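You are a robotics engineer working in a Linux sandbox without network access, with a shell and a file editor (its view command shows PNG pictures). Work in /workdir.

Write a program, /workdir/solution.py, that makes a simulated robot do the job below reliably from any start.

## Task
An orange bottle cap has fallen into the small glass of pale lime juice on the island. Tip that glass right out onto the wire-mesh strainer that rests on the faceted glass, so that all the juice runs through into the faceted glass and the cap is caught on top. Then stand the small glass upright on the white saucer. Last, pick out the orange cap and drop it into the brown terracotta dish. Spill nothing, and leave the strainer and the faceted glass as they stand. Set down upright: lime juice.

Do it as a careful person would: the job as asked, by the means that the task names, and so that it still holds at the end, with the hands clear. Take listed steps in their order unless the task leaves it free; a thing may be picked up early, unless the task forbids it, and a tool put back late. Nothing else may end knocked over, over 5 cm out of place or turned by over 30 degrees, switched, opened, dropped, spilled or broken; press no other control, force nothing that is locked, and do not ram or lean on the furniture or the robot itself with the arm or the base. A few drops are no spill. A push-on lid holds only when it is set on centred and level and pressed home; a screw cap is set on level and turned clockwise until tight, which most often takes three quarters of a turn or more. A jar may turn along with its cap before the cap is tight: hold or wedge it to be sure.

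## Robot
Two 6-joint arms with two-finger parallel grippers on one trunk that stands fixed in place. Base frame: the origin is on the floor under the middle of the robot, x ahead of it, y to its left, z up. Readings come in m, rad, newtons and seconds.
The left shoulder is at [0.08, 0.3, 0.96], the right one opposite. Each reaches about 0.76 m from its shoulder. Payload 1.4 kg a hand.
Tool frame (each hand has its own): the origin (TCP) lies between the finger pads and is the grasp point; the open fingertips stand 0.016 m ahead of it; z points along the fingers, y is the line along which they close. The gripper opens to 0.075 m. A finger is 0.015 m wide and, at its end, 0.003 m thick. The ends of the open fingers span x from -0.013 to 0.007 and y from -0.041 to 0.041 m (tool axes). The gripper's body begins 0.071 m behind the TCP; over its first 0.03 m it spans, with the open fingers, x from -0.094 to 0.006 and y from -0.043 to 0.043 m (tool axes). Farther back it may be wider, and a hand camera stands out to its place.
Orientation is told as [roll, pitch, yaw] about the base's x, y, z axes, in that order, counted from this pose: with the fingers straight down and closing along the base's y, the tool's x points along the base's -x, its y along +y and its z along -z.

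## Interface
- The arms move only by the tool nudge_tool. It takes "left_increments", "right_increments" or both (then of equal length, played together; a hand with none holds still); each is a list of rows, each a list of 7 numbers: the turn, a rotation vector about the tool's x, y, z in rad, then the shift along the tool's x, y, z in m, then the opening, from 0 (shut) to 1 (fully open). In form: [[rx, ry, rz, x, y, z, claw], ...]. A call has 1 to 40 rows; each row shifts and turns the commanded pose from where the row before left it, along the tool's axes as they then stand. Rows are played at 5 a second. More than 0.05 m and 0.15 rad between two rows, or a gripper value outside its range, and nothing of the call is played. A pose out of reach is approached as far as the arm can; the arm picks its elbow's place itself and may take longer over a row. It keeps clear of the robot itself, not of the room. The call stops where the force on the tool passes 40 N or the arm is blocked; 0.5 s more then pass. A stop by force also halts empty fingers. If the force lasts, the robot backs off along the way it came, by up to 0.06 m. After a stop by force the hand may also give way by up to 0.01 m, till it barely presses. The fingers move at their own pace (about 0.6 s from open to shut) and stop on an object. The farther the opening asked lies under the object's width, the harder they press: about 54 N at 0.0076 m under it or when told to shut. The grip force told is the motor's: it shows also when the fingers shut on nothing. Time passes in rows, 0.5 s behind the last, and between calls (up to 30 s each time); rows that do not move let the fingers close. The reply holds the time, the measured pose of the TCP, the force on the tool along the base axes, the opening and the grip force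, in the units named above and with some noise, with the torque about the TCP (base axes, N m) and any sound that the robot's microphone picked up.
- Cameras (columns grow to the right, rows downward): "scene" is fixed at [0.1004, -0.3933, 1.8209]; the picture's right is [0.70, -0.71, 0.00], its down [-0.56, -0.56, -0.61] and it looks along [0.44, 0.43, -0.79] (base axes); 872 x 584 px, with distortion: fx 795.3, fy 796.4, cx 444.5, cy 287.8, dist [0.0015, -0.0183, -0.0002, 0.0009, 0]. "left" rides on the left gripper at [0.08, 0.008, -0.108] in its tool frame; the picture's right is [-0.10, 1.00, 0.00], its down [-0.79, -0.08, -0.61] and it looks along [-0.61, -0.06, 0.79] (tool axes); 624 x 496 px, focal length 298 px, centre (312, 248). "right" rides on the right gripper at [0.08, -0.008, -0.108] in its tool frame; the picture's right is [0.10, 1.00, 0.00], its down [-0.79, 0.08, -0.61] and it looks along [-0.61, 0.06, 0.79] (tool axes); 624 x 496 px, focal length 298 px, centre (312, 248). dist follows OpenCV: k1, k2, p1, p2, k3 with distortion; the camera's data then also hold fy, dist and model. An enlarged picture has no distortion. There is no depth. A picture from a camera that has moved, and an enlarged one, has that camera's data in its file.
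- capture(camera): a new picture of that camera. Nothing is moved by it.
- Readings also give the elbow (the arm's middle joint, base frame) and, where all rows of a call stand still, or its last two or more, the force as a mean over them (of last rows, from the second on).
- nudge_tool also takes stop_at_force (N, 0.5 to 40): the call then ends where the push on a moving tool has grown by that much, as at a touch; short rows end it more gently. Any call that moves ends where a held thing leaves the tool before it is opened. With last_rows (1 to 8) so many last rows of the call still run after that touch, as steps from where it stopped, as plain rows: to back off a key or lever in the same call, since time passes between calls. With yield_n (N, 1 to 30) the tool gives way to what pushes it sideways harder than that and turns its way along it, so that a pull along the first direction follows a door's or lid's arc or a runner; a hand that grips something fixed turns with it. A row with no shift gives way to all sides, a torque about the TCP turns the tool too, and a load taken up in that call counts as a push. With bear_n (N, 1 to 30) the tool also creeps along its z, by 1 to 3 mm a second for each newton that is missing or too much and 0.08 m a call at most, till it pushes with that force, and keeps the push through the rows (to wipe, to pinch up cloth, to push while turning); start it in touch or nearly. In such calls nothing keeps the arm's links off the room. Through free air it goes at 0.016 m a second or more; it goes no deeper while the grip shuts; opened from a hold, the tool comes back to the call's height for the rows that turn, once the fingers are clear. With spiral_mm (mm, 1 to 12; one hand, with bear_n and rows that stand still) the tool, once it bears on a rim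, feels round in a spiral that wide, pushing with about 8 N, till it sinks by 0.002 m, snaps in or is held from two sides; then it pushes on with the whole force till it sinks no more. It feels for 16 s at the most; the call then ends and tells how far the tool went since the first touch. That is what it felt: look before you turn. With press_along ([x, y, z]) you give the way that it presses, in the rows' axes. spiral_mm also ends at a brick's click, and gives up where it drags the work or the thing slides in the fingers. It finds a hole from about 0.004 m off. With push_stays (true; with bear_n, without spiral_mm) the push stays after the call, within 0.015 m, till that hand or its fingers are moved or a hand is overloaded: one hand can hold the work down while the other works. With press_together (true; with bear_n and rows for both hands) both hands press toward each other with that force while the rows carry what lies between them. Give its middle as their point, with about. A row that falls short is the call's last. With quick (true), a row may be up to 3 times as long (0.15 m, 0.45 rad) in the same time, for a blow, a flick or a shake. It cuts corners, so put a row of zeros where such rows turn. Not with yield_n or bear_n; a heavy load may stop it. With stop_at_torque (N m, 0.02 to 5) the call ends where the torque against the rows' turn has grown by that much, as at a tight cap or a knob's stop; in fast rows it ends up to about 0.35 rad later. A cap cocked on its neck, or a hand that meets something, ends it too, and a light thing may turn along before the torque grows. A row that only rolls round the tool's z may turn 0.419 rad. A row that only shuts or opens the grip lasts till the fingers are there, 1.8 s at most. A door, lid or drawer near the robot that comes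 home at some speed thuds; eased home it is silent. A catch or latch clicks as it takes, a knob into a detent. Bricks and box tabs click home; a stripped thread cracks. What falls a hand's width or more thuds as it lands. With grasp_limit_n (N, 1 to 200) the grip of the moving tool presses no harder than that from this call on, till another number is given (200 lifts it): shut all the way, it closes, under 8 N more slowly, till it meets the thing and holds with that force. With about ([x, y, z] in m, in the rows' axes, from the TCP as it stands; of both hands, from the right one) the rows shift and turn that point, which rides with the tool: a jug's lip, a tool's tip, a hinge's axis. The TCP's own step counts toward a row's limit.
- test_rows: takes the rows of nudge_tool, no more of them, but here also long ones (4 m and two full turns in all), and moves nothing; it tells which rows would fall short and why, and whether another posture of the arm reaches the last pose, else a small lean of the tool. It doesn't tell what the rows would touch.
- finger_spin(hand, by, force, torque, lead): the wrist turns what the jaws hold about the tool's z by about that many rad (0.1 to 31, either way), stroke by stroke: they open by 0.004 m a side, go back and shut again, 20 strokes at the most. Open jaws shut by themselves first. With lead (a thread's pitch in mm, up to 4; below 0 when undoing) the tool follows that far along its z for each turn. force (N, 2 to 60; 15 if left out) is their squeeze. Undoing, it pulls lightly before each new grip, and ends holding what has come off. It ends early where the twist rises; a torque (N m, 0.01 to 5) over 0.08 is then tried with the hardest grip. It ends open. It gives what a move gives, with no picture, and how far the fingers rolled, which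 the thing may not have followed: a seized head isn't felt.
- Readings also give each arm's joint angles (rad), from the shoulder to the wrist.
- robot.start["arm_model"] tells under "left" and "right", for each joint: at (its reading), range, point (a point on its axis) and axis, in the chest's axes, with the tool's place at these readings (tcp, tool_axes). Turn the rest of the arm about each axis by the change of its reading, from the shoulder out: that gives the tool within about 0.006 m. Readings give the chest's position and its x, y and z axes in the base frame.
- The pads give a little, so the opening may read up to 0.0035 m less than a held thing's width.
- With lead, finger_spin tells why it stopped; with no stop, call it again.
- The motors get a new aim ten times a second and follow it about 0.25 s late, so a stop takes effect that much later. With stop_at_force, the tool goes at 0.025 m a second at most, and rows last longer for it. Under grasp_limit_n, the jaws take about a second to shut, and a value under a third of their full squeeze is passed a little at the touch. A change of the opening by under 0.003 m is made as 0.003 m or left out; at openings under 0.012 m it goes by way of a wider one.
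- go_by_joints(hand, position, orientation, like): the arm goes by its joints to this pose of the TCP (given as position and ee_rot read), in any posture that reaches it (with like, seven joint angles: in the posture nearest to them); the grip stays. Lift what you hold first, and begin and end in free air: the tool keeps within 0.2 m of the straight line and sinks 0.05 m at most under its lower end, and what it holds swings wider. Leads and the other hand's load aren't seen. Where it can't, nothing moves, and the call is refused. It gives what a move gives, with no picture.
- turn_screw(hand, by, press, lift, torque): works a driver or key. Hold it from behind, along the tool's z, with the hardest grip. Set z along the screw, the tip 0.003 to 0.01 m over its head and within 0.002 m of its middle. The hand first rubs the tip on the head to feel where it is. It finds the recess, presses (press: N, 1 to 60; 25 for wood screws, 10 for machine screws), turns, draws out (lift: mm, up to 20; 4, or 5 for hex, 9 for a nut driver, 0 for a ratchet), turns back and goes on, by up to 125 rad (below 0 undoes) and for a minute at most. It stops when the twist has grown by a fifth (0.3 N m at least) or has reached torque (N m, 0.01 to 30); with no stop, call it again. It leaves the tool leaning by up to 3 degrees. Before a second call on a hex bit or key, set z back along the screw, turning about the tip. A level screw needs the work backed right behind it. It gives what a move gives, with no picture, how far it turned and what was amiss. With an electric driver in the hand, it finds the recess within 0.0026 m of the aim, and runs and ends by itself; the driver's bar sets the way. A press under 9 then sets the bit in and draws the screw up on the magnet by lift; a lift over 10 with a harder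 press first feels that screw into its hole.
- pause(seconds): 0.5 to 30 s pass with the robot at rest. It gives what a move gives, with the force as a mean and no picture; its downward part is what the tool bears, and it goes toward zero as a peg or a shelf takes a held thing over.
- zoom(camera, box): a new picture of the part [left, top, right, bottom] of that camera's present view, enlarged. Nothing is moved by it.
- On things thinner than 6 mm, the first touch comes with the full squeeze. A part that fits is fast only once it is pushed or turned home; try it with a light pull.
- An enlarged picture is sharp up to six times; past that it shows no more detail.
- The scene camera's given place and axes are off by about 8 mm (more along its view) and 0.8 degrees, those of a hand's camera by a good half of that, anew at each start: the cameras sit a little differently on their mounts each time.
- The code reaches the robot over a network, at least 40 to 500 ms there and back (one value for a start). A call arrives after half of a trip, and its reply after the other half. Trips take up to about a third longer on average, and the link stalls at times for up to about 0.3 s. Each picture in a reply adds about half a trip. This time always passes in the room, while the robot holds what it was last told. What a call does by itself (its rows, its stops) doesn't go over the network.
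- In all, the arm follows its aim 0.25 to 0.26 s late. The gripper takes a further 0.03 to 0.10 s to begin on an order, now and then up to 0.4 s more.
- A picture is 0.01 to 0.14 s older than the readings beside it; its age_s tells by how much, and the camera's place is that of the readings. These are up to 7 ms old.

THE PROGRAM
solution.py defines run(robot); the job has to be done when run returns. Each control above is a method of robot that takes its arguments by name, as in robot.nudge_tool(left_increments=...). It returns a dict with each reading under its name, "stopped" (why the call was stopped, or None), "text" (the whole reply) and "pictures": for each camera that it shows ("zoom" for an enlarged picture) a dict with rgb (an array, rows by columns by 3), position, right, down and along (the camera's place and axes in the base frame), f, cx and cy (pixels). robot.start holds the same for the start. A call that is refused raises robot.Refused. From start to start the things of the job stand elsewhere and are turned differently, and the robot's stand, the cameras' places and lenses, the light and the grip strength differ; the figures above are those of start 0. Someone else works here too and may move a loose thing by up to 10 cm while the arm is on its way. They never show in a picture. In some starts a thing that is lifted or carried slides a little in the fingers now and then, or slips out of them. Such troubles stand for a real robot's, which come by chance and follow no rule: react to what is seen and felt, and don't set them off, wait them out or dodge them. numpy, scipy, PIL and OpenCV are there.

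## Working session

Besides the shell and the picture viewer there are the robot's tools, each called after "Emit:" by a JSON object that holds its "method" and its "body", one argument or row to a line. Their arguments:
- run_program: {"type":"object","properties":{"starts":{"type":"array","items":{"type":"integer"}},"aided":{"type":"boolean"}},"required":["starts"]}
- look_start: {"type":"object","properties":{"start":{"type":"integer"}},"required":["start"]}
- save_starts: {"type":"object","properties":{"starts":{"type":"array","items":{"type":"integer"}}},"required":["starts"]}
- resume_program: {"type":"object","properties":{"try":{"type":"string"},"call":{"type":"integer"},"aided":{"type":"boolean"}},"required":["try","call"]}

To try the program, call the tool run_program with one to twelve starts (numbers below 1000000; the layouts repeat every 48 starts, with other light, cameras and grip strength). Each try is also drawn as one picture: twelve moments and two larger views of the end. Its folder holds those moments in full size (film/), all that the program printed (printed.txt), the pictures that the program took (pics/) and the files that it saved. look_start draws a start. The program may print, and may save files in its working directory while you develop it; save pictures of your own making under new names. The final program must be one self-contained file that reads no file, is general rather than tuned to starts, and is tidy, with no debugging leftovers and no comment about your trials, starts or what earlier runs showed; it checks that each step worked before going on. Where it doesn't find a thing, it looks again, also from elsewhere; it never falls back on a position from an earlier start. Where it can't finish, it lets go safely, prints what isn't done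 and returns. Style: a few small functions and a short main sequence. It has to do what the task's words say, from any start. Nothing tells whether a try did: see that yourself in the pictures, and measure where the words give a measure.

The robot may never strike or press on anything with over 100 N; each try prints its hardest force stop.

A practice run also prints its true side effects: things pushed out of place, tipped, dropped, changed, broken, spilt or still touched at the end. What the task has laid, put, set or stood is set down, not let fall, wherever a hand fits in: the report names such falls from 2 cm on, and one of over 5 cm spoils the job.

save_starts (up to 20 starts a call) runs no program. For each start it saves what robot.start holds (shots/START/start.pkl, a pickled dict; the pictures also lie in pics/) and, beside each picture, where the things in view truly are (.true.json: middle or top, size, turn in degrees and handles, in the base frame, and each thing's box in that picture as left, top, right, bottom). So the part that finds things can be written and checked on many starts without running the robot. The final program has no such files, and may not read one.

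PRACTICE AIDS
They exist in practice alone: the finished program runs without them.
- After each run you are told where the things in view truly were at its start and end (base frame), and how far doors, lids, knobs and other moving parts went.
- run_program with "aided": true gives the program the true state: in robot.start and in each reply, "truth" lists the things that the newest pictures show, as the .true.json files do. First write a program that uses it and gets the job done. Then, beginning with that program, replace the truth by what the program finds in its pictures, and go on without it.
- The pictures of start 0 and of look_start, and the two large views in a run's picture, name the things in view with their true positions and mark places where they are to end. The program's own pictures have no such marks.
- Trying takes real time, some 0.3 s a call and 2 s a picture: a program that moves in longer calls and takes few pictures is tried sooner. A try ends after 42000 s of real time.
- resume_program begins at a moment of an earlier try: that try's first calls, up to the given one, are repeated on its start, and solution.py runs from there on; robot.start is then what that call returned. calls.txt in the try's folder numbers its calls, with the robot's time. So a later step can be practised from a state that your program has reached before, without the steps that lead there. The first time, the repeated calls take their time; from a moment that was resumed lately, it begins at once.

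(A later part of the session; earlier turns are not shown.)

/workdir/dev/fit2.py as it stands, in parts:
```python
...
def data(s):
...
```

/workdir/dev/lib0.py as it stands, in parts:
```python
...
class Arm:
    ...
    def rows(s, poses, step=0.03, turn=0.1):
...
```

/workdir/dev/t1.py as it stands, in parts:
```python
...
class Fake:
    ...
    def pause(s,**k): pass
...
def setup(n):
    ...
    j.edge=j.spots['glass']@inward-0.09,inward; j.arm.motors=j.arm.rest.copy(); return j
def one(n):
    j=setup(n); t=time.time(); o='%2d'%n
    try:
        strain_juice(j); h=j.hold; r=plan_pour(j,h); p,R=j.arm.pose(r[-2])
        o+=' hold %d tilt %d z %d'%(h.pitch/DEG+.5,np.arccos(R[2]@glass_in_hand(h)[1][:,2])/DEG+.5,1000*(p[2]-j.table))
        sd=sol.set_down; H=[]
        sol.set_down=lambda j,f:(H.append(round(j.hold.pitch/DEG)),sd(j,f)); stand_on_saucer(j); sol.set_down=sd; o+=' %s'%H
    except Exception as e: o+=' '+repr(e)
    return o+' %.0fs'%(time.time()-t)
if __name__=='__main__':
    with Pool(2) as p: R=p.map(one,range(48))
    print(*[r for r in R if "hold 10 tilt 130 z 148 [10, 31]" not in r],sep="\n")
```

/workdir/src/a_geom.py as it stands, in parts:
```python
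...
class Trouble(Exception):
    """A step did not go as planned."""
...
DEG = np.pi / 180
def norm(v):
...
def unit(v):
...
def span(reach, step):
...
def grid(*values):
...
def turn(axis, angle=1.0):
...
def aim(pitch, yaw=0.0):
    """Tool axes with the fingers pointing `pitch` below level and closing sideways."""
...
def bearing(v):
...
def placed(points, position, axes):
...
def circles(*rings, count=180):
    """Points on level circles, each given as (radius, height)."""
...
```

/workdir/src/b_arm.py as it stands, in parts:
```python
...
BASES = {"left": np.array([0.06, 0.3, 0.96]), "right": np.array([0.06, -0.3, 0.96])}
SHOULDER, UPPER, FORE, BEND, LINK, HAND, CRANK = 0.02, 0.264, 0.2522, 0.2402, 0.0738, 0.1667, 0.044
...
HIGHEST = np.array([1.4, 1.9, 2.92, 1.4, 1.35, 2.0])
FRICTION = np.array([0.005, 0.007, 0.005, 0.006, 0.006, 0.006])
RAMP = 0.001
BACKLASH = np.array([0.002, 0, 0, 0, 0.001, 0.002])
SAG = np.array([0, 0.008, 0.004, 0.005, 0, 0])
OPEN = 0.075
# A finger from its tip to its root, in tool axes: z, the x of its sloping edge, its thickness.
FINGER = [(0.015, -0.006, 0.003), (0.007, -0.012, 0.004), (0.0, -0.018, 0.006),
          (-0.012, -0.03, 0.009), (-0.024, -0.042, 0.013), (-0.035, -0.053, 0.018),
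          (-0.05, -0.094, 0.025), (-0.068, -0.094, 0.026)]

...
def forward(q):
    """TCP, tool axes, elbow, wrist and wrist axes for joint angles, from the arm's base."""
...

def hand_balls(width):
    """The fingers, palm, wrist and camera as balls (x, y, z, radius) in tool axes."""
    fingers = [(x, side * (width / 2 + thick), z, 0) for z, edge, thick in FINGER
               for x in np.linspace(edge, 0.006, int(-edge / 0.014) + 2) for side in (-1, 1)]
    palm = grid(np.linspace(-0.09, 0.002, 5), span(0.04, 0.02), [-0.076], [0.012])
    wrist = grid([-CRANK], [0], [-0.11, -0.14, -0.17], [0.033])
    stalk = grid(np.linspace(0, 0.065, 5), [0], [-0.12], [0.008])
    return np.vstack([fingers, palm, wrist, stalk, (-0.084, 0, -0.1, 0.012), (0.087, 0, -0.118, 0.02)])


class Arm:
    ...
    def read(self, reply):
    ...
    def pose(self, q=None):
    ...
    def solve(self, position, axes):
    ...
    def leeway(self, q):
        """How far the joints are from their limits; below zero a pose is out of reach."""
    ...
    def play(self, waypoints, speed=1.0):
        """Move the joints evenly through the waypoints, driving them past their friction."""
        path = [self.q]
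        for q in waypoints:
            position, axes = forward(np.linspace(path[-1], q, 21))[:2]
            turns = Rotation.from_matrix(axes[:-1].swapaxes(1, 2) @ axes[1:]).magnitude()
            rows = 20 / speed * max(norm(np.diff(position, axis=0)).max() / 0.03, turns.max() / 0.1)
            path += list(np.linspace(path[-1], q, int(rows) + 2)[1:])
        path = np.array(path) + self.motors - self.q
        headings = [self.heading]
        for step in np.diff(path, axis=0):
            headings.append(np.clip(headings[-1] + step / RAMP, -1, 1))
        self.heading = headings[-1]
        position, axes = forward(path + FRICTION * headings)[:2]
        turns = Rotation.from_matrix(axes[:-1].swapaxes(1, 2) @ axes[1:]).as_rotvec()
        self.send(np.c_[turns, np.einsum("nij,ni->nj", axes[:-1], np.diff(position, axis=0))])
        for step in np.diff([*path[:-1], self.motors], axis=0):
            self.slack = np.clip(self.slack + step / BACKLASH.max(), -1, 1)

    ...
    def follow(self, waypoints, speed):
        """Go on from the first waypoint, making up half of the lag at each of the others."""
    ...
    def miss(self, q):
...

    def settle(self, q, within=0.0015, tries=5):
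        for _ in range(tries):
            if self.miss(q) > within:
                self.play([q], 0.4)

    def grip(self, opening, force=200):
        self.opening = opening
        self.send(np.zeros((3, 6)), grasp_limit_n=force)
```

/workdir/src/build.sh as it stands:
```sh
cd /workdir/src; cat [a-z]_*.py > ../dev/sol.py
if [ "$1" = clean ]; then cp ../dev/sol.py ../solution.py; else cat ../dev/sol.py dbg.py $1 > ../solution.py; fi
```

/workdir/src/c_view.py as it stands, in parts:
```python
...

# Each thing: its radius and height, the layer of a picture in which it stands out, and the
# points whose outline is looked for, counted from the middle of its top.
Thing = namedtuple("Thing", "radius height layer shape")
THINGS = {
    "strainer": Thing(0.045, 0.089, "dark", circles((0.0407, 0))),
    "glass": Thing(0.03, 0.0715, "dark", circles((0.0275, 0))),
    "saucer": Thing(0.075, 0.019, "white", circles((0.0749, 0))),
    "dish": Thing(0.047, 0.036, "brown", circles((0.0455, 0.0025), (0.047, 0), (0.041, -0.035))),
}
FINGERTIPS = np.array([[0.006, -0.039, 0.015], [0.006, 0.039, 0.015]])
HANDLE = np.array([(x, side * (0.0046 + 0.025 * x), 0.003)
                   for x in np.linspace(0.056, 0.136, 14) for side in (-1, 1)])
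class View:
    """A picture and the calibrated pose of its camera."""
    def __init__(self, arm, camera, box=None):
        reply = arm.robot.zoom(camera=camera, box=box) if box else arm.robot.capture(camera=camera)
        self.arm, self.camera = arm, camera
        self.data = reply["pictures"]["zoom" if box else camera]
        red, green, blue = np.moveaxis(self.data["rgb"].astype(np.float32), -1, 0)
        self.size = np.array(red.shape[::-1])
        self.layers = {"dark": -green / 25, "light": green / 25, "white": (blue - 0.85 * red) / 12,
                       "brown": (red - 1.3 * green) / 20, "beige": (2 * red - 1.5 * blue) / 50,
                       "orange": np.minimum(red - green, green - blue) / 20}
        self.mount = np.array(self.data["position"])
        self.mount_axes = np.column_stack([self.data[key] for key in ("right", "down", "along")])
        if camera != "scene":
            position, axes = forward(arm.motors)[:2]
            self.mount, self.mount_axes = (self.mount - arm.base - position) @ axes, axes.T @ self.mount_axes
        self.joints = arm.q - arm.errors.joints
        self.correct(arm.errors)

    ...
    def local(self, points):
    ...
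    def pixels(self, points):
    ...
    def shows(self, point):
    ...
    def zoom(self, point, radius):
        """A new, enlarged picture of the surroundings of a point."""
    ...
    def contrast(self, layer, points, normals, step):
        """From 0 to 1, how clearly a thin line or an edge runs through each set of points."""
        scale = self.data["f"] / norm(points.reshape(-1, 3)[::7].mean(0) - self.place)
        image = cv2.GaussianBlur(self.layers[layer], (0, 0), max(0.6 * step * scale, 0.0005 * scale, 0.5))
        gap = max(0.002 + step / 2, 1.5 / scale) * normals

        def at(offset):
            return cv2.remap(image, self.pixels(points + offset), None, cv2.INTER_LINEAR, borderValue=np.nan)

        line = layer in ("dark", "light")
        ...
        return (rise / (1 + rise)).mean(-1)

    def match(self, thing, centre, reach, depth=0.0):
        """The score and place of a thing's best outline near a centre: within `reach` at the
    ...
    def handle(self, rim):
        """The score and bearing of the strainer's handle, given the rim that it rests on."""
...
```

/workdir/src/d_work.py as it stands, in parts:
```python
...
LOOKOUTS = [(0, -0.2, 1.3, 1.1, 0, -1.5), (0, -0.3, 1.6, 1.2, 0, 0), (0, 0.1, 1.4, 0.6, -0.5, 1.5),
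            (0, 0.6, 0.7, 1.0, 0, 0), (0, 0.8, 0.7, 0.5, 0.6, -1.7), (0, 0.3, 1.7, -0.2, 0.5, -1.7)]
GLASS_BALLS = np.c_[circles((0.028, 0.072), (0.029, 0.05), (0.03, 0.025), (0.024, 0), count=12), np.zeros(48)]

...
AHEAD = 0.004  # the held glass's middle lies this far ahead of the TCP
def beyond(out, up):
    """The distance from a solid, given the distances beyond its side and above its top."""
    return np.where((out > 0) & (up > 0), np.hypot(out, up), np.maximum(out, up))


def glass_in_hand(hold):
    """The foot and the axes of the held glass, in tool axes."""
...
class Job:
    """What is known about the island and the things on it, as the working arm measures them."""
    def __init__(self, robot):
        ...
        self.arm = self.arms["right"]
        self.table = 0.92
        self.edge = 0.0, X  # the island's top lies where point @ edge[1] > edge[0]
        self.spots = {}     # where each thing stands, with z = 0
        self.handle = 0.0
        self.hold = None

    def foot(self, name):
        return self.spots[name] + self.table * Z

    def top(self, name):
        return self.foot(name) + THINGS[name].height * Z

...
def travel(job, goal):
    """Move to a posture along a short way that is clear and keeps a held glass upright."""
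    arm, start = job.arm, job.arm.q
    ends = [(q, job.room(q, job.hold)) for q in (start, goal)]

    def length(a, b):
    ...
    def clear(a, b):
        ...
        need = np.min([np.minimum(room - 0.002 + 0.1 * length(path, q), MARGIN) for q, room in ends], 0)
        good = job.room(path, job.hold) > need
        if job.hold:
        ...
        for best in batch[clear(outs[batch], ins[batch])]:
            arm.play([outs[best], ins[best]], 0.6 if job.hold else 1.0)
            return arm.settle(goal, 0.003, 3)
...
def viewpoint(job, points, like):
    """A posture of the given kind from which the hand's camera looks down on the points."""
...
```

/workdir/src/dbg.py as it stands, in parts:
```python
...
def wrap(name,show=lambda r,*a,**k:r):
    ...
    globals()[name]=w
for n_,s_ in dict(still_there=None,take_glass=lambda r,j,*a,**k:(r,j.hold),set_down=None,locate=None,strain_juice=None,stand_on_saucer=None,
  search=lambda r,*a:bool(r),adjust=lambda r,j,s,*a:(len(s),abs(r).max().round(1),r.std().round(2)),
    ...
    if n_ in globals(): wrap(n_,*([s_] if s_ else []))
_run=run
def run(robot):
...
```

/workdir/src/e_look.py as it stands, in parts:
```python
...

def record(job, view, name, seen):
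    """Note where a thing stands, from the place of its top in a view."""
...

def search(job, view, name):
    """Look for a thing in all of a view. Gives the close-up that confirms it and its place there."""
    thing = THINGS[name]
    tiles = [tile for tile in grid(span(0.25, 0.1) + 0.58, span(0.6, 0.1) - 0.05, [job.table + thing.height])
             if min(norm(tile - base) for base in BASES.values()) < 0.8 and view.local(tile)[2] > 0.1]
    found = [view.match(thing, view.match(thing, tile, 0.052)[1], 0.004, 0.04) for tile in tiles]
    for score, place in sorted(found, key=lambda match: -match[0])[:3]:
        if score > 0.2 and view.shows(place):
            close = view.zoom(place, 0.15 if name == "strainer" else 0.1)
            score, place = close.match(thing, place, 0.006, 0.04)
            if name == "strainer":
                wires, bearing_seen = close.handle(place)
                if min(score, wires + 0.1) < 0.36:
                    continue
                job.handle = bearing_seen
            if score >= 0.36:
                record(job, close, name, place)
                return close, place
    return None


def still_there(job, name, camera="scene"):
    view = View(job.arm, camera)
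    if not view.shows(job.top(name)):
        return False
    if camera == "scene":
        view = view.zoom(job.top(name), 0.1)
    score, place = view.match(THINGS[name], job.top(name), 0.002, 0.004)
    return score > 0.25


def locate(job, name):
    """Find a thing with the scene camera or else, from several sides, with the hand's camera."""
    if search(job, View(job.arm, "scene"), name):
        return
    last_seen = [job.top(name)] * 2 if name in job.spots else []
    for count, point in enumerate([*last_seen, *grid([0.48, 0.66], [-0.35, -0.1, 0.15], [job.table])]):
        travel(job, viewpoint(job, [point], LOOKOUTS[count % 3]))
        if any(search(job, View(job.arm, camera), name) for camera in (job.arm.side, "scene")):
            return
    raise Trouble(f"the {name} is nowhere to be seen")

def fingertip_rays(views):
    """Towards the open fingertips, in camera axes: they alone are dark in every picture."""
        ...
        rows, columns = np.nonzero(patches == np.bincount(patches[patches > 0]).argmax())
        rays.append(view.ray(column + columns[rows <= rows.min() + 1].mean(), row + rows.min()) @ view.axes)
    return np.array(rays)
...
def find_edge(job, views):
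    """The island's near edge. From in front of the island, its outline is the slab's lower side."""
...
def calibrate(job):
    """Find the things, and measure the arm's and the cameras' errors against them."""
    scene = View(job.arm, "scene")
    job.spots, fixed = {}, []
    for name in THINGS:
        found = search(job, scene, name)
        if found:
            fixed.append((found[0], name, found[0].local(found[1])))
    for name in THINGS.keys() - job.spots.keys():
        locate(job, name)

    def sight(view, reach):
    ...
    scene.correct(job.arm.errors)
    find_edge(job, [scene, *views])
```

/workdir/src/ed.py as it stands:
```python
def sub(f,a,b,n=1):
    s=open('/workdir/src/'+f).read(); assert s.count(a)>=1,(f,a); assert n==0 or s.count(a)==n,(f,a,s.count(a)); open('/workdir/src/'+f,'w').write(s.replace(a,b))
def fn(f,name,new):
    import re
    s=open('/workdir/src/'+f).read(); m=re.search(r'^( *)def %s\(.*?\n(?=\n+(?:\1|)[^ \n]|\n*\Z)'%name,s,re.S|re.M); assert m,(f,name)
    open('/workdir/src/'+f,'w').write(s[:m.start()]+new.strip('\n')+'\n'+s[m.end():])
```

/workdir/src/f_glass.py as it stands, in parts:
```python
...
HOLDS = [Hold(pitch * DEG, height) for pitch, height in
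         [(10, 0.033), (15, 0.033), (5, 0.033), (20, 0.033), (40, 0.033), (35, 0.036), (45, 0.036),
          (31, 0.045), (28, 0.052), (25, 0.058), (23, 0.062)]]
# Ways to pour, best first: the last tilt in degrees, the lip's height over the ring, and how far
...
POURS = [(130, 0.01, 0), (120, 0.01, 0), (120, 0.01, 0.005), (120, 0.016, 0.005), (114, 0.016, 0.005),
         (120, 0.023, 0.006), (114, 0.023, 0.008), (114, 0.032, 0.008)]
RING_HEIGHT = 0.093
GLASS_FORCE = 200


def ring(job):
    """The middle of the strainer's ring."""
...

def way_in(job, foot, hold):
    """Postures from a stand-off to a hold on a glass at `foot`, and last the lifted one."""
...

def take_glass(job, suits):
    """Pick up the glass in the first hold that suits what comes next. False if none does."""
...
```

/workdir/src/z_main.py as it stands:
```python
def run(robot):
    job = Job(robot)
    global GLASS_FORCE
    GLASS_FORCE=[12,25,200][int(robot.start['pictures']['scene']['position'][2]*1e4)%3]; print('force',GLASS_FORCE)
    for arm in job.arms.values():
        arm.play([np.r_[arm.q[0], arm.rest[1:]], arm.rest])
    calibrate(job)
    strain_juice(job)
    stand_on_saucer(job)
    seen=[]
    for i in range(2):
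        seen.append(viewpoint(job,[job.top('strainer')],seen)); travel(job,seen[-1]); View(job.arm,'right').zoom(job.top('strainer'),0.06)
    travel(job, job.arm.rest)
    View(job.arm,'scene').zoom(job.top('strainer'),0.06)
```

View /tmp/m.jpg

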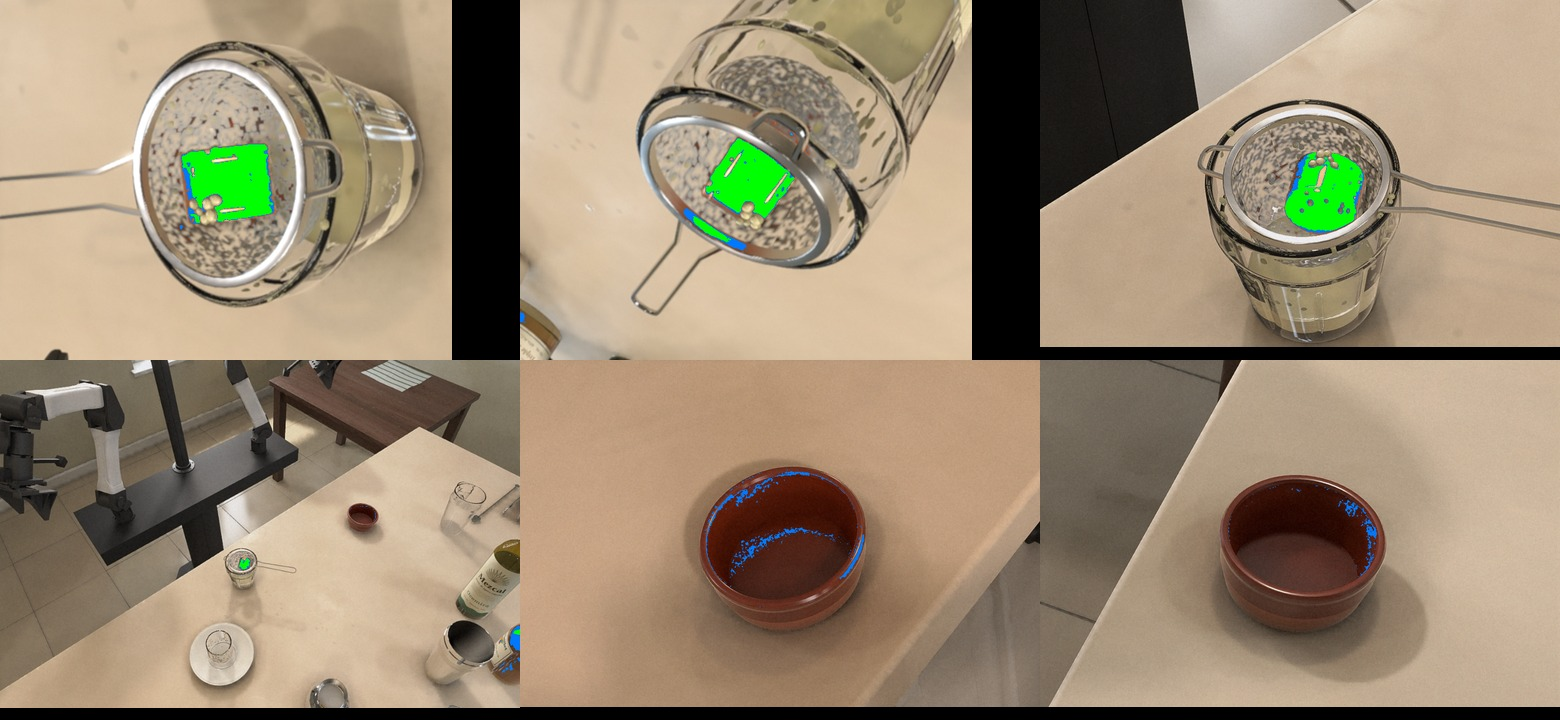

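```bash
cd /workdir/src; cp -r /workdir/src /workdir/src_v1; python3 - <<'E'
from ed import *
open('a_geom.py','a').write('''def optimise(worth, guess, spread):
    """The highest worth and its parameters, found by a narrowing random search."""
    random, best = np.random.default_rng(0), np.array([guess])
    for scale in np.geomspace(1, 0.015, 18):
        tries = np.vstack([best, random.normal(random.choice(best, 1200), scale * np.array(spread))])
        values = worth(tries)
        best = tries[np.argsort(-values)[:30]]
    return values.max(), best[0]


''')
sub('b_arm.py','RAMP = 0.001\n',''); sub('b_arm.py','step / RAMP','step / 0.0015')
sub('b_arm.py','[0.005, 0.007, 0.005, 0.006, 0.006, 0.006]','[0.0033, 0.011, 0.006, 0.0055, 0.0035, 0.004]')
fn('b_arm.py','hand_balls','''
def hand_balls():
    """The shut hand and its camera as balls in tool axes: x, y, z, radius, and the side it opens to."""
    fingers = [(x, side * thick, z, 0, side) for z, edge, thick in FINGER
               for x in np.linspace(edge, 0.006, int(-edge / 0.014) + 2) for side in (-1, 1)]
    palm = grid(np.linspace(-0.09, 0.002, 5), span(0.04, 0.02), [-0.076], [0.012], [0])
    wrist = grid([-CRANK], [0], [-0.11, -0.14, -0.17], [0.033], [0])
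    stalk = grid(np.linspace(0, 0.065, 5), [0], [-0.12], [0.008], [0])
    return np.vstack([fingers, palm, wrist, stalk, (-0.084, 0, -0.1, 0.012, 0), (0.087, 0, -0.118, 0.02, 0)])
''')
sub('b_arm.py','''(0.0, -0.018, 0.006),
          (-0.012, -0.03, 0.009), (-0.024, -0.042, 0.013), (-0.035, -0.053, 0.018),
''','''(0.0, -0.018, 0.006), (-0.006, -0.024, 0.0075),
          (-0.012, -0.03, 0.009), (-0.018, -0.036, 0.011), (-0.024, -0.042, 0.013), (-0.035, -0.053, 0.018),
''')
fn('b_arm.py','settle','''
    def settle(self, q, within=0.0015, tries=5):
        for _ in range(tries):
            if self.miss(q) > within:
                self.play([self.q + (q - self.q) * np.clip(self.miss(q) / 0.01, 0.55, 1)], 0.4)

    def raised(self, q, height):
        """A posture lifted from the shoulder alone, which is in reach even at full stretch."""
        return q - np.eye(6)[1] * height / norm(forward(q)[0][:2])
''')
sub('c_view.py','''# Each thing: its radius and height, the layer of a picture in which it stands out, and the
# points whose outline is looked for, counted from the middle of its top.
Thing = namedtuple("Thing", "radius height layer shape")''','''# Each thing: its radius and height, those of its hollow's floor, the layer of a picture in which
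# it stands out, and the points whose outline is looked for, counted from the middle of its top.
Thing = namedtuple("Thing", "radius height bore floor layer shape")''')
sub('c_view.py','0.045, 0.089,','0.045, 0.089, 0.03, 0.0615,'); sub('c_view.py','0.03, 0.0715,','0.03, 0.0715, 0.02, 0.006,')
sub('c_view.py','0.075, 0.019,','0.075, 0.019, 0.04, 0.006,'); sub('c_view.py','0.047, 0.036,','0.047, 0.036, 0.037, 0.006,')
sub('c_view.py','np.minimum(red - green, green - blue) / 20}','np.min([red - 1.35 * green, green - 1.45 * blue, 1.5 * green - 0.45 * red], 0) / 12}')
fn('c_view.py','ray','''
    def ray(self, pixel):
        return unit(self.axes @ [pixel[0] - self.data["cx"], pixel[1] - self.data["cy"], self.data["f"]])

    def level(self, ray, height):
        """Where a ray from the camera comes down to a height."""
        return self.place + ray * (height - self.place[2]) / min(ray[2], -0.01)

    def scale(self, point):
        return self.data["f"] / norm(point - self.place)
''')
sub('c_view.py','self.data["f"] / norm(points.reshape(-1, 3)[::7].mean(0) - self.place)','self.scale(points.reshape(-1, 3)[::7].mean(0))')
fn('c_view.py','handle','''
    def wires(self, rim, angles):
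        """How clearly the strainer's handle shows at each bearing from the rim that it rests on."""
        turns = turn(Z, angles)
        return np.max([sum(self.contrast(layer, placed(HANDLE + aside * Y, rim, turns), turns[:, None, :, 1], 0.001)
                           for layer in ("dark", "light")) for aside in span(0.004, 0.002)], 0)

    def orange_patch(self, point, reach):
        """The pixels of the cap-sized orange patch nearest to a point, or None if none is in reach."""
        mask = cv2.GaussianBlur(self.layers["orange"], (0, 0), max(0.0003 * self.scale(point), 0.7)) > 1
        _, labels, stats, middles = cv2.connectedComponentsWithStats(mask.astype(np.uint8))
        places = np.array([self.level(self.ray(middle), point[2]) for middle in middles])
        areas = stats[:, cv2.CC_STAT_AREA] / self.scale(places)**2
        offsets = np.where((areas > 0.00025) & (areas < 0.0025), norm(places - point), np.inf)
        return np.argwhere(labels == offsets.argmin())[:, ::-1] if offsets.min() < reach else None
''')
# ---- workplace
sub('d_work.py','count=12), np.zeros(48)]','count=12)'); sub('d_work.py','GLASS_BALLS = np.c_[','HAND_BALLS = hand_balls()\nGLASS_POINTS = ')
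sub('d_work.py','''        self.handle = 0.0
        self.hold = None
''','''        self.handle = 0.0   # the bearing of the strainer's handle
        self.hold = None    # while the glass is held: the hold on it
        self.pickup = None  # the posture just above the place that the glass was taken from
        self.pinch = None   # while the cap is held: its middle, in tool axes
''')
fn('d_work.py','foot','''
    def foot(self, name):
        on_saucer = name == "glass" and norm(self.spots[name] - self.spots.get("saucer", np.inf)) < 0.04
        return self.spots[name] + (self.table + on_saucer * THINGS["saucer"].floor) * Z
''')
fn('d_work.py','distance','''
    def floor(self, name):
        """The middle of a thing's hollow floor. The strainer's lies a little toward its handle."""
        return self.foot(name) + turn(Z, self.handle) @ [0.0015 * (name == "strainer"), 0, THINGS[name].floor]

    def distance(self, points, ignore=()):
        """From each point to the island or the nearest thing on it."""
        gaps = [beyond(self.edge[0] - points @ self.edge[1], points[..., 2] - self.table)]
        for name in self.spots.keys() - set(ignore):
            thing, offset = THINGS[name], points - self.floor(name)
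            out, up = norm(offset[..., :2]), offset[..., 2] + thing.floor - thing.height - 0.004
            gaps += [beyond(np.maximum(out - thing.radius, thing.bore - out), up),
                     beyond(out - thing.radius, offset[..., 2])]
        if "strainer" in self.spots:
            along, offset = turn(Z, self.handle)[:, 0], points - self.top("strainer")
            gaps.append(norm(offset - np.clip(offset @ along, 0.05, 0.136)[..., None] * along) - 0.009)
        return np.min(gaps, 0)
''')
fn('d_work.py','room','''
    def room(self, q, hold=None, pinch=None, ignore=(), width=OPEN):
        """The least distance of the hand, the wrist and what is held from their surroundings."""
        balls = HAND_BALLS
        if hold:
            balls = np.vstack([balls, np.pad(placed(GLASS_POINTS, *glass_in_hand(hold)), [(0, 0), (0, 2)])])
        if pinch is not None:
            balls = np.vstack([balls, [*pinch, 0.019, 0]])
        points = balls[:, :3] + np.multiply.outer(width / 2, np.outer(balls[:, 4], Y))
        hand = self.distance(placed(points, *self.arm.pose(q)), ignore) - balls[:, 3]
        wrist, link = forward(q)[3:]
        motors = placed(grid([0, -0.035, -0.07], [0], [0, LINK]), self.arm.base + wrist, link)
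        return np.minimum(hand.min(-1), self.distance(motors).min(-1) - 0.04)
''')
sub('d_work.py','''    ends = [(q, job.room(q, job.hold)) for q in (start, goal)]
''','''    load = dict(hold=job.hold, pinch=job.pinch, width=arm.width)
    ends = [(q, job.room(q, **load)) for q in (start, goal)]
'''); sub('d_work.py','job.room(path, job.hold)','job.room(path, **load)')
sub('d_work.py','0.6 if job.hold else 1.0','0.6 if arm.opening == 0 else 1.0')
open('d_work.py','a').write('''def withdraw(job):
    """Take the arm out of the scene camera's way."""
    travel(job, job.pickup if job.hold else job.arm.rest)


''')
# ---- looking
s=open('e_look.py').read(); a,b=s.index('def record'),s.index('def fingertip_rays')
open('e_look.py','w').write(s[:a]+'''def search(job, view, name):
    """Look for a thing in a view and note its spot. Gives a sighting: close-up, name, place in it."""
    thing = THINGS[name]
    middles, reach = ([job.top(name)], 0.2) if name in job.spots else (list(BASES.values()), 0.8)
    tiles = [tile for tile in grid(span(0.25, 0.1) + 0.58, span(0.6, 0.1) - 0.05, [job.table + thing.height])
             if norm(tile - middles).min() < reach and view.local(tile)[2] > 0.1]
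    found = sorted((view.match(thing, view.match(thing, tile, 0.052)[1], 0.004, 0.04) for tile in tiles),
                   key=lambda match: -match[0])
    for score, place in found[:3]:
        if score > 0.2 and view.shows(place):
            close = view.zoom(place, 0.15 if name == "strainer" else 0.1)
            score, place = close.match(thing, place, 0.006, 0.04)
            if score > 0.36 and (name != "strainer" or close.wires(place, BEARINGS).max() > 0.17):
                job.spots[name] = close.level(place - close.place, job.table + thing.height) * [1, 1, 0]
                job.spots[name] = close.level(place - close.place, job.top(name)[2]) * [1, 1, 0]
                return close, name, close.local(place)
    return None


def look_around(job, likely):
    """Views without end of use: the scene camera's, then the free hand's from several sides."""
    yield View(job.arm, "scene")
    withdraw(job)
    yield View(job.arm, "scene")
    if not job.hold:
        for count, point in enumerate([*likely, *likely, *grid([0.48, 0.66], [-0.35, -0.1, 0.15], [job.table])]):
            travel(job, viewpoint(job, [point], LOOKOUTS[count % 3]))
            yield View(job.arm, job.arm.side)


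def locate(job, name):
    for view in look_around(job, [job.top(name)] if name in job.spots else []):
        if sighting := search(job, view, name):
            return sighting
    raise Trouble(f"the {name} is nowhere to be seen")


def still_there(job, name):
    for camera in ("scene", job.arm.side):
        view = View(job.arm, camera)
        if view.shows(job.top(name)):
            if view.zoom(job.top(name), 0.1).match(THINGS[name], job.top(name), 0.002, 0.004)[0] > 0.25:
                return True
    return False


def survey(job):
    """Find again whatever no longer shows where it stood."""
    view = View(job.arm, "scene")
    for name in list(job.spots):
        if view.match(THINGS[name], job.top(name), 0.002, 0.004)[0] < 0.3:
            locate(job, name)


def approach(job, name, plan):
    """Go to the start of the postures planned at a thing, and plan anew if it has been moved."""
    for _ in range(3):
        way, before = plan(), job.spots[name]
        if way is None:
            raise Trouble(f"the {name} is out of reach")
        travel(job, way[0])
        if still_there(job, name):
            return way
        withdraw(job)
        locate(job, name)
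        if norm(job.spots[name] - before) < 0.004:
            travel(job, way[0])
            return way
    raise Trouble(f"the {name} does not stay put")


'''+s[b:])
sub('e_look.py','Views without end of use:','One view after another:')
sub('e_look.py','view.ray(column + columns[rows <= rows.min() + 1].mean(), row + rows.min())','view.ray((column + columns[rows <= rows.min() + 1].mean(), row + rows.min()))')
sub('c_view.py','FINGERTIPS = ','BEARINGS = span(np.pi, 0.5 * DEG)\nFINGERTIPS = ')
sub('e_look.py','''    job.spots, fixed = {}, []
    for name in THINGS:
        found = search(job, scene, name)
        if found:
            fixed.append((found[0], name, found[0].local(found[1])))
    for name in THINGS.keys() - job.spots.keys():
        locate(job, name)
''','''    job.spots = {}
    fixed = [locate(job, name) for name in THINGS]
''')
sub('e_look.py','''    find_edge(job, [scene, *views])
''','''    find_edge(job, [scene, *views])
    job.handle = BEARINGS[np.argmax(sum(view.wires(job.top("strainer"), BEARINGS) for view in (fixed[0][0], *views)))]


def choose_arm(job, worth, bonus):
    """Change over to the other arm if its worth for what comes next is higher by over the bonus."""
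    working, values = job.arm, {}
    for job.arm in job.arms.values():
        values[job.arm] = worth() + bonus * (job.arm is working)
    job.arm = working
    if max(values.values()) > values[working]:
        withdraw(job)
        job.arm = max(values, key=values.get)
        calibrate(job)
''')
sub('e_look.py','''    job.spots = {}
    fixed''','''    job.spots, job.calibrated = {}, False
    fixed'''); sub('e_look.py','''*views)))]
''','''*views)))]
    job.calibrated = True
''')
sub('d_work.py','''        self.table = 0.92
''','''        self.calibrated = False
        self.table = 0.92
''')
# ---- glass
sub('f_glass.py','(23, 0.062)]]','(23, 0.062), (20, 0.063)]]')
sub('f_glass.py','RING_HEIGHT = 0.093\nGLASS_FORCE = 200\n','RING_HEIGHT = 0.0315  # over the floor of the strainer\nGLASS_WIDTH, GLASS_FORCE = 0.058, 25\n')
s=open('f_glass.py').read(); open('f_glass.py','w').write(s[:s.index('def ring')]+s[s.index('def way_in'):s.index('def take_glass')]+'''def take_glass(job, hold):
    arm = job.arm
    way = approach(job, "glass", lambda: way_in(job, job.foot("glass"), hold))
    arm.follow(way[:-1], 0.5)
    arm.settle(way[-2])
    arm.grip(0, GLASS_FORCE)
    if abs(arm.width - GLASS_WIDTH) > 0.006:
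        raise Trouble("the fingers missed the glass")
    job.hold, job.pickup = hold, way[-1]
    del job.spots["glass"]
    arm.play([way[-1]], 0.2)
    arm.settle(way[-1], 0.003, 2)


def set_down(job, way):
    """Lower the held glass along the way in, let go, and draw the hand back."""
    arm, low = job.arm, job.arm.raised(way[-2], -0.002)
    arm.play([low], 0.15)
    arm.settle(low, tries=2)
    job.spots["glass"], job.hold = arm.pose()[0] * [1, 1, 0], None
    arm.grip(OPEN)
    arm.play(way[-3::-1], 0.5)
    withdraw(job)
    locate(job, "glass")


def put_aside(job):
    """Stand the held glass on a free place near the island's edge, where any hold can take it."""
    offset, inward = job.edge
    along = np.cross(Z, inward)
    for shift in sorted(span(0.3, 0.02), key=abs):
        foot = (offset + 0.085) * inward + (job.arm.pose(job.pickup)[0] @ along + shift) * along + job.table * Z
        ways = [way_in(job, foot, hold) for hold in (job.hold, HOLDS[0])]
        if job.distance(foot + 0.08 * Z) > 0.07 and all(way is not None for way in ways):
            travel(job, ways[0][-1])
            return set_down(job, ways[0])
    raise Trouble("there is no free place for the glass")


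def fetch_glass(job, suits):
    """Get the glass into a hold that suits what comes next, setting it aside to change holds."""
    for _ in range(3):
        if job.hold and suits(job.hold):
            return
        if job.hold:
            put_aside(job)
        holds = [hold for hold in HOLDS if way_in(job, job.foot("glass"), hold) is not None]
        if not holds:
            break
        take_glass(job, next(filter(suits, holds), holds[0]))
    raise Trouble("the glass cannot be taken in a suitable hold")


def plan_pour(job, hold, pours):
    """Postures that tip the glass about its lip, held low over the strainer, and last a raised one."""
    arm, ring = job.arm, job.floor("strainer") + RING_HEIGHT * Z
    toward, lip_side = grid(span(np.pi, 6 * DEG), span(120 * DEG, 6 * DEG)).T[..., None]
    lip_to_tcp = [-AHEAD, 0, hold.height] - turn(Z, lip_side) @ [0.027, 0, 0.072]
    for most, lift, nearer in pours:
        tilts = np.r_[20, 40, 55, 68, 80, 92, np.linspace(100, most, 4), most]
        heights = lift + np.interp(tilts, [20, 40, 55, 75, 90, 110], [0.08, 0.05, 0.03, 0.012, 0.003, 0])
        heights[-1] += 0.025
        backs = np.interp(tilts, [55, 100], [0.01, 0.017 + 0.15 * lift])
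        lips = placed(np.c_[-backs, 0 * backs, heights], ring - nearer * unit(ring - arm.base), turn(Z, toward[:, 0]))
        glass = turn(Z, toward) @ turn(Y, tilts * DEG) @ turn(Z, -lip_side)
        q = arm.solve(lips + (glass @ lip_to_tcp[..., None])[..., 0], glass @ aim(hold.pitch))
        q = q[arm.leeway(q).min(1) > 0]
        if len(q):
            hand, load = (job.room(q, held, ignore=["glass"], width=GLASS_WIDTH).min(1) for held in (None, hold))
            good = (hand > 0.009) & (load > 0.005)
            if good.any():
                return q[np.argmax(good + np.minimum(hand, 0.03) + 0.03 * np.minimum(arm.leeway(q).min(1), 0.3))]
    return None


def pour_rank(job):
    """The place in POURS of the best pour that the arm can do."""
    if job.hold or any(way_in(job, job.foot("glass"), hold) is not None for hold in HOLDS):
        for rank, pour in enumerate(POURS):
            if any(plan_pour(job, hold, [pour]) is not None for hold in HOLDS[:3]):
                return rank
    return len(POURS) + 2


def strain_juice(job):
    if not job.hold:
        choose_arm(job, lambda: -pour_rank(job), 2)
    arm, pours = job.arm, POURS[:max(pour_rank(job), 1) + 1]
    fetch_glass(job, lambda hold: plan_pour(job, hold, pours) is not None)
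    pour = approach(job, "strainer", lambda: plan_pour(job, job.hold, pours))
    arm.follow(pour[:3], 0.5)
    arm.follow(pour[2:6], 0.2)
    arm.follow(pour[5:-1], 0.15)
    arm.robot.pause(seconds=3)
    arm.play(pour[-1:], 0.2)
    arm.play(pour[1::-1], 0.6)
    withdraw(job)
    if not sees_cap(job, "scene", job.floor("strainer") + CAP_RADIUS * Z):
        if sees_cap(job, arm.side, arm.pose()[0]):
            raise Trouble("the cap is still in the glass")
        print("The cap is not to be seen on the strainer.")


def way_to_saucer(job, hold):
    """The way in to the saucer's middle or, at full stretch, to a little short of it."""
    floor = job.floor("saucer")
    ways = (way_in(job, floor - short * unit(floor - job.arm.base), hold) for short in (0, 0.012 * (hold == HOLDS[-1])))
    return next((way[::-1] for way in ways if way is not None), None)


def stand_on_saucer(job):
    def suits(hold):
        return way_to_saucer(job, hold) is not None

    if job.hold and not suits(job.hold):
        put_aside(job)
    if not job.hold:
        choose_arm(job, lambda: any(map(suits, HOLDS)), 0)
    fetch_glass(job, suits)
    set_down(job, approach(job, "saucer", lambda: way_to_saucer(job, job.hold))[::-1])
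    locate(job, "saucer")
    if norm(job.spots["glass"] - job.spots["saucer"]) > 0.022:
        raise Trouble("the glass does not stand in the middle of the saucer")


''')
open('g_cap.py','w').write('''# ------------------------------------------------------------------ the cap

CAP_RADIUS, CAP_LENGTH, CAP_FORCE = 0.0155, 0.0235, 10
CAP_RIMS = circles((CAP_RADIUS, -CAP_LENGTH / 2), (CAP_RADIUS, CAP_LENGTH / 2), count=24)
Cap = namedtuple("Cap", "middle axis")
Pinch = namedtuple("Pinch", "margin q width held")


def sees_cap(job, camera, point):
    return View(job.arm, camera).orange_patch(point, 0.035) is not None


def spot_cap(job):
    """Roughly where the cap lies: in the strainer, or else down on the island."""
    bowl = job.floor("strainer") + CAP_RADIUS * Z
    for view in look_around(job, [bowl]):
        for point, reach in ((bowl, 0.035), (job.foot("strainer") + CAP_RADIUS * Z, 0.55)):
            if (patch := view.orange_patch(point, reach)) is not None:
                place = view.level(view.ray(patch.mean(0)), point[2])
                if norm(place - list(BASES.values())).min() < 0.76:
                    return place
    raise Trouble("the cap is nowhere to be seen")


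def measure_cap(job, guess):
    """The cap's middle and axis, fitted to its outline from three sides. Parts may be hidden."""
    arm, sides = job.arm, circles((1, 0), count=32)[:, :2].T
    views = [View(arm, "scene").zoom(guess, 0.06)]
    for like in LOOKOUTS[:2]:
        travel(job, viewpoint(job, [guess], like))
        views.append(View(arm, arm.side).zoom(guess, 0.06))
    patches = [(view, view.orange_patch(guess, 0.035)) for view in views]
    outlines = [(view, (patch @ sides).max(0)) for view, patch in patches if patch is not None]
    if len(outlines) < 2:
        raise Trouble("the cap is not in plain view")

    def worth(x):
        rims = placed(CAP_RIMS, x[:, :3], aim(x[:, 3], x[:, 4]))
        gaps = np.hstack([((view.pixels(rims) @ sides).max(1) - seen) / view.scale(guess) for view, seen in outlines])
        return -(np.log1p(abs(gaps) / 0.0005) * np.where(gaps < 0, 2, 1)).mean(1)

    x = optimise(worth, [*guess, 0, 0], [0.003, 0.003, 0.003, 0.8, 1.5])[1]
    return Cap(x[:3], aim(*x[3:])[:, 2])


def hand_pose(job, point, x):
    """Joints, position and axes for parameters: offset from a point, pitch, yaw aside, roll."""
    position = point + x[..., :3]
    axes = aim(x[..., 3], bearing(point - job.arm.base) + x[..., 4]) @ turn(Z, x[..., 5])
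    return job.arm.solve(position, axes), position, axes


def plan_pinch(job, cap):
    """The pinch on the cap with the widest margin: beside it, around the fingers and in depth."""
    def judge(x):
        q, position, axes = hand_pose(job, cap.middle, x)
        held = np.einsum("...i,...ij->...j", cap.middle - position, axes)
        skew = np.arccos(abs(axes[..., 1] @ cap.axis))
        beside = (x[..., 6] - CAP_LENGTH * np.cos(skew)) / 2 - CAP_RADIUS * np.sin(skew) - abs(held[..., 1])
        short = beyond(np.maximum(held[..., 0] - 0.006, held @ [-0.78, 0, 0.62] - 0.014), held[..., 2] - 0.015)
        bite = np.interp(skew / DEG, [0, 25, 50], [0.01, 0.007, 0.003]) - short
        margin = np.min([beside, bite, job.room(q, width=x[..., 6]) + 0.001], 0)
        return Pinch(np.minimum(margin, 0.007) - 0.002 * np.sin(2 * skew) - 0.02 * axes[..., 2, 1]**2
                     + 0.1 * np.minimum(job.arm.leeway(q), 0), q, x[..., 6], held * [1, 0, 1])

    spread = [0.006, 0.006, 0.006, 0.4, 0.5, 0.8, 0.005]
    return judge(optimise(lambda x: judge(x).margin - 0.05 * x[:, 6], [0, 0, 0.012, 0.8, 0, 0, 0.04], spread)[1])


def plan_release(job, floor, held):
    """Postures above and low over a floor, for letting go of the cap within 2 cm of its middle."""
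    def worth(x):
        q, position, axes = hand_pose(job, floor, x)
        offset = position + axes @ held - floor
        faults = [0.006 - job.room(q, pinch=held, width=0.042), -0.1 * job.arm.leeway(q),
                  norm(offset[:, :2]) - 0.02, 0.05 * (abs(axes[:, 2, 1]) - 0.6)]
        return -offset[:, 2] - 0.5 * norm(offset[:, :2]) - 0.02 * axes[:, 2, 1]**2 - 20 * np.maximum(faults, 0).sum(0)

    value, x = optimise(worth, [0, 0, 0.05, 0.6, 0, 0], [0.015, 0.015, 0.015, 0.4, 0.3, 0.5])
    q = hand_pose(job, floor, x)[0]
    return [job.arm.raised(q, 0.07), q] if value > -0.06 else None


def take_cap(job):
    def worth():
        pinch = plan_pinch(job, cap)
        return min(pinch.margin, 0.004) - 0.005 * (plan_release(job, job.floor("dish"), pinch.held) is None)

    arm, cap = job.arm, measure_cap(job, spot_cap(job))
    choose_arm(job, worth, 0.0005)
    if job.arm is not arm:
        arm, cap = job.arm, measure_cap(job, spot_cap(job))
    pinch = plan_pinch(job, cap)
    if pinch.margin < -0.008:
        raise Trouble("the cap is out of reach")
    above, hover = arm.raised(pinch.q, 0.065), arm.raised(pinch.q, 0.025)
    travel(job, above)
    arm.grip(pinch.width)
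    arm.follow([above, hover], 0.4)
    arm.settle(hover, 0.001)
    arm.follow([hover, pinch.q], 0.2)
    arm.settle(pinch.q, tries=2)
    arm.grip(0, CAP_FORCE)
    arm.play([hover], 0.2)
    arm.play([above], 0.4)
    if not 0.018 < arm.width < 0.04:
        raise Trouble("the fingers missed the cap")
    job.pinch = pinch.held


def release_cap(job, way):
    arm = job.arm
    arm.follow(way, 0.4)
    arm.settle(way[1], 0.003, 2)
    arm.grip(max(arm.width + 0.008, 0.042))
    job.pinch = None
    arm.play(way[:1], 0.4)
    arm.grip(OPEN)
    withdraw(job)


def move_cap(job):
    if job.pinch is None:
        take_cap(job)
    release_cap(job, approach(job, "dish", lambda: plan_release(job, job.floor("dish"), job.pinch)))
    locate(job, "dish")
    if norm(spot_cap(job) - job.floor("dish")) > 0.04:
        raise Trouble("the cap is not in the dish")


''')
open('z_main.py','w').write('''# ------------------------------------------------------------------ the job

STEPS = {"strain the juice": strain_juice, "stand the glass on the saucer": stand_on_saucer,
         "put the cap in the dish": move_cap}


def recover(job):
    """After trouble: see whether the hand still holds its load, and get clear."""
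    arm = job.arm
    arm.read(arm.robot.pause(seconds=1))
    if job.hold and abs(arm.width - GLASS_WIDTH) > 0.008:
        job.spots["glass"], job.hold = arm.pose()[0] * [1, 1, 0], None
    if arm.width < 0.018:
        job.pinch = None
    if not job.hold and job.pinch is None:
        arm.grip(min(arm.width + 0.012, OPEN))
        arm.play([arm.raised(arm.q, 0.07)], 0.4)
        arm.grip(OPEN)
    withdraw(job)


def attempt(job, step, tries=5):
    for count in range(tries):
        try:
            if count:
                recover(job)
            if not job.calibrated:
                calibrate(job)
            survey(job)
            step(job)
            return True
        except Trouble as trouble:
            print(f"Trouble: {trouble}.")
    return False


def run(robot):
    job, left = Job(robot), list(STEPS)
    for arm in job.arms.values():
        arm.play([np.r_[arm.q[0], arm.rest[1:]], arm.rest])
    while left and attempt(job, STEPS[left[0]]):
        left.pop(0)
    if left:
        print("Not done: " + "; ".join(left) + ".")
''')
E
sh build.sh
```

```text
(no output)
```

```bash
cd /workdir/dev; python3 - <<'E'
s=open('t1.py').read(); s=s[:s.index('def one')]+'''def one(n):
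    j=setup(n); t=time.time(); o='%2d'%n; b=bearing(j.spots['strainer']-BASES['right'])
    for j.arm in list(j.arms.values())[::-1]:
        j.spots['glass']=setup(n).spots['glass']
        o+=' | %s pour %2d'%(j.arm.side[0],pour_rank(j)); j.spots['glass']=j.spots['saucer']
        for a in (90,45,0,-45):
            p=plan_pinch(j,Cap(j.floor('strainer')+CAP_RADIUS*Z+turn(Z,b+1.2)@[0.005,0,0],turn(Z,b+a*DEG)[:,0])); o+=' %4.1f'%(p.margin*1e3)
        w=plan_release(j,j.floor('dish'),p.held)
        if w: P,R=j.arm.pose(w[1]); d=(P+R@p.held-j.floor('dish'))*1e3; o+=' drop %2d,%2d'%(norm(d[:2]),d[2]-15)
        else: o+=' drop  --  '
    return o+' %.0fs'%(time.time()-t)
if __name__=='__main__':
    with Pool(2) as p: print(*p.map(one,[*map(int,sys.argv[1:])] or range(48)),sep="\\n")
'''
open('t3.py','w').write(s)
E
export OMP_NUM_THREADS=1 OPENBLAS_NUM_THREADS=1; time python3 t3.py 0 2 5 9 15 24 26 28 33 43 44 46
```

```text
 0 | r pour  0  4.6  4.6  2.7  5.4 drop  0,11 | l pour 10  1.7  3.7  4.4  1.6 drop  0,10 8s
 2 | r pour  2  3.3  1.2  3.3  3.7 drop  0,10 | l pour  3  0.7  4.2  1.3  0.1 drop  0,10 9s
 5 | r pour  0  4.5  4.3  2.7  5.3 drop  0,10 | l pour  0  3.2  4.7  5.3  4.7 drop  0,10 8s
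 9 | r pour  0  4.4  4.2  2.6  5.3 drop  --   | l pour 10  1.0  2.4  1.4  1.9 drop  0,10 8s
15 | r pour  0  4.1  3.4  2.4  3.6 drop  2,30 | l pour 10  3.0  4.1  5.0  2.2 drop  0,10 8s
24 | r pour  3  3.9 -0.5  1.6 -0.4 drop  2,14 | l pour  2  3.2  3.1  2.0  0.8 drop  0,10 9s
26 | r pour  7  1.8 -3.2  0.3 -0.6 drop  --   | l pour  0  2.3  3.6  3.4  1.6 drop  0,10 9s
28 | r pour  3  2.7  0.1  0.3  0.3 drop  0,10 | l pour  3  0.2  4.8  1.7  3.3 drop  0,10 10s
33 | r pour  0  4.0  3.1  2.3  4.2 drop 11,21 | l pour 10 -4.4  0.4 -2.4 -2.5 drop  4,10 8s
43 | r pour  3  2.4 -0.3  1.6  2.7 drop  3,20 | l pour  3 -0.8  2.5  0.8 -0.2 drop  0,10 10s
44 | r pour  0  4.3  3.8  2.6  5.2 drop 11,23 | l pour 10 -2.0  1.7  0.5 -0.7 drop  0,13 8s
46 | r pour  0  3.9  3.3  2.4  4.3 drop  --   | l pour 10  1.1  3.6  3.9  1.5 drop  0,10 8s
real	0m52.728s
user	1m32.313s
sys	0m11.717s
```

```bash
cd /workdir/src; python3 - <<'E'
s=open('dbg.py').read(); a,b=s.index('for n_,s_ in'),s.index('_run=run')
open('dbg.py','w').write(s[:a]+'''def capinfo(c,j):
    o='at %s axis %d el %d'%((c.middle-j.foot('strainer'))*1e3,bearing(c.axis)/DEG%180,np.arcsin(abs(c.axis[2]))/DEG)
    if 'bottle cap' in TR: t=TR['bottle cap']; o+=' true %s axis %d tilt %d'%((np.array(t['centre'])-TR['faceted glass']['centre']+0.045*Z)*1e3,(t['yaw']+90)%180,t['tilt'])
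    return o
def pininfo(p,j,c):
    R=j.arm.pose(p.q)[1]; return '%s margin %.1f w %.1f held %s pitch %d tilt %d skew %d'%(j.arm.side,p.margin*1e3,p.width*1e3,p.held*1e3,np.arcsin(-R[2,2])/DEG,np.arcsin(R[2,1])/DEG,np.arccos(abs(R[:,1]@c.axis))/DEG)
for n_,s_ in dict(still_there=None,take_glass=lambda r,j,*a,**k:(round(j.hold.pitch/DEG),j.arm.width),set_down=None,put_aside=None,strain_juice=None,stand_on_saucer=None,pour_rank=None,recover=None,
  take_cap=lambda r,j:j.arm.width,release_cap=None,measure_cap=lambda r,j,*a:capinfo(r,j),plan_pinch=pininfo,spot_cap=lambda r,j:(r-j.foot('strainer'))*1e3,
  search=lambda r,*a:bool(r),adjust=lambda r,j,s,*a:(len(s),float(abs(r).max().round(1)),float(r.std().round(2))),
  calibrate=lambda r,j:(j.arm.side,str(np.concatenate(j.arm.errors)*1000),'%.4f edge %.3f %d hdl %d'%(j.table,j.spots['glass']@j.edge[1]-j.edge[0],bearing(j.edge[1])/DEG,j.handle/DEG))).items():
    if n_ in globals(): wrap(n_,*([s_] if s_ else []))
'''+s[b:])
E
cat > body1.py <<'E'
def body(job):
    job.calibrated=True; withdraw(job); attempt(job,move_cap,3)
E
python3 mkres.py body1.py 011_start9:84 011_start2:87 011_start24:89
```

```text
(no output)
```

Emit:
{"method": "resume_program", "body": {
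  "try": "011_start9",
  "call": 84,
  "aided": true
}}

```text
start 9: the program ran to its end; ended at 477 s after 169 calls; force stops 0; side effects: none; picture: runs/016_start9/film.png
truly, at the start (base frame, m): lime juice glass middle [0.532, -0.257, 0.957], turned -90.0 degrees; faceted glass middle [0.564, -0.164, 0.966], turned -82.0 degrees; salt saucer top [0.702, -0.33, 0.927], turned 92.0 degrees; bottle cap middle [0.532, -0.257, 0.938], turned -90.0 degrees; terracotta dish middle [0.633, 0.253, 0.94], turned 30.0 degrees; tea strainer middle [0.603, -0.134, 1.012], turned -143.0 degrees; saucer middle [0.702, -0.33, 0.931], turned 92.0 degrees; right middle island unit door middle [0.5, -0.201, 0.513], turned to 0.0 degrees (shut 0.0, open 108.0)
truly, at the end (base frame, m): lime juice glass middle [0.702, -0.331, 0.963], turned -108.0 degrees; faceted glass middle [0.558, -0.156, 0.966], turned -84.0 degrees; bottle cap middle [0.653, 0.25, 0.938], turned -63.0 degrees; terracotta dish middle [0.633, 0.253, 0.94], turned 30.0 degrees; tea strainer middle [0.607, -0.139, 1.012], turned -161.0 degrees; pint glass middle [0.828, 0.445, 0.996], turned -90.0 degrees
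truly, parts that move: right middle island unit door turns from 0 (shut) to 108 (open) degrees: 0 at the start, 0 to 0 on the way, 0 at the end
Trouble: the cap is not in the dish.
Trouble: the cap is nowhere to be seen.
Trouble: the cap is nowhere to be seen.
```

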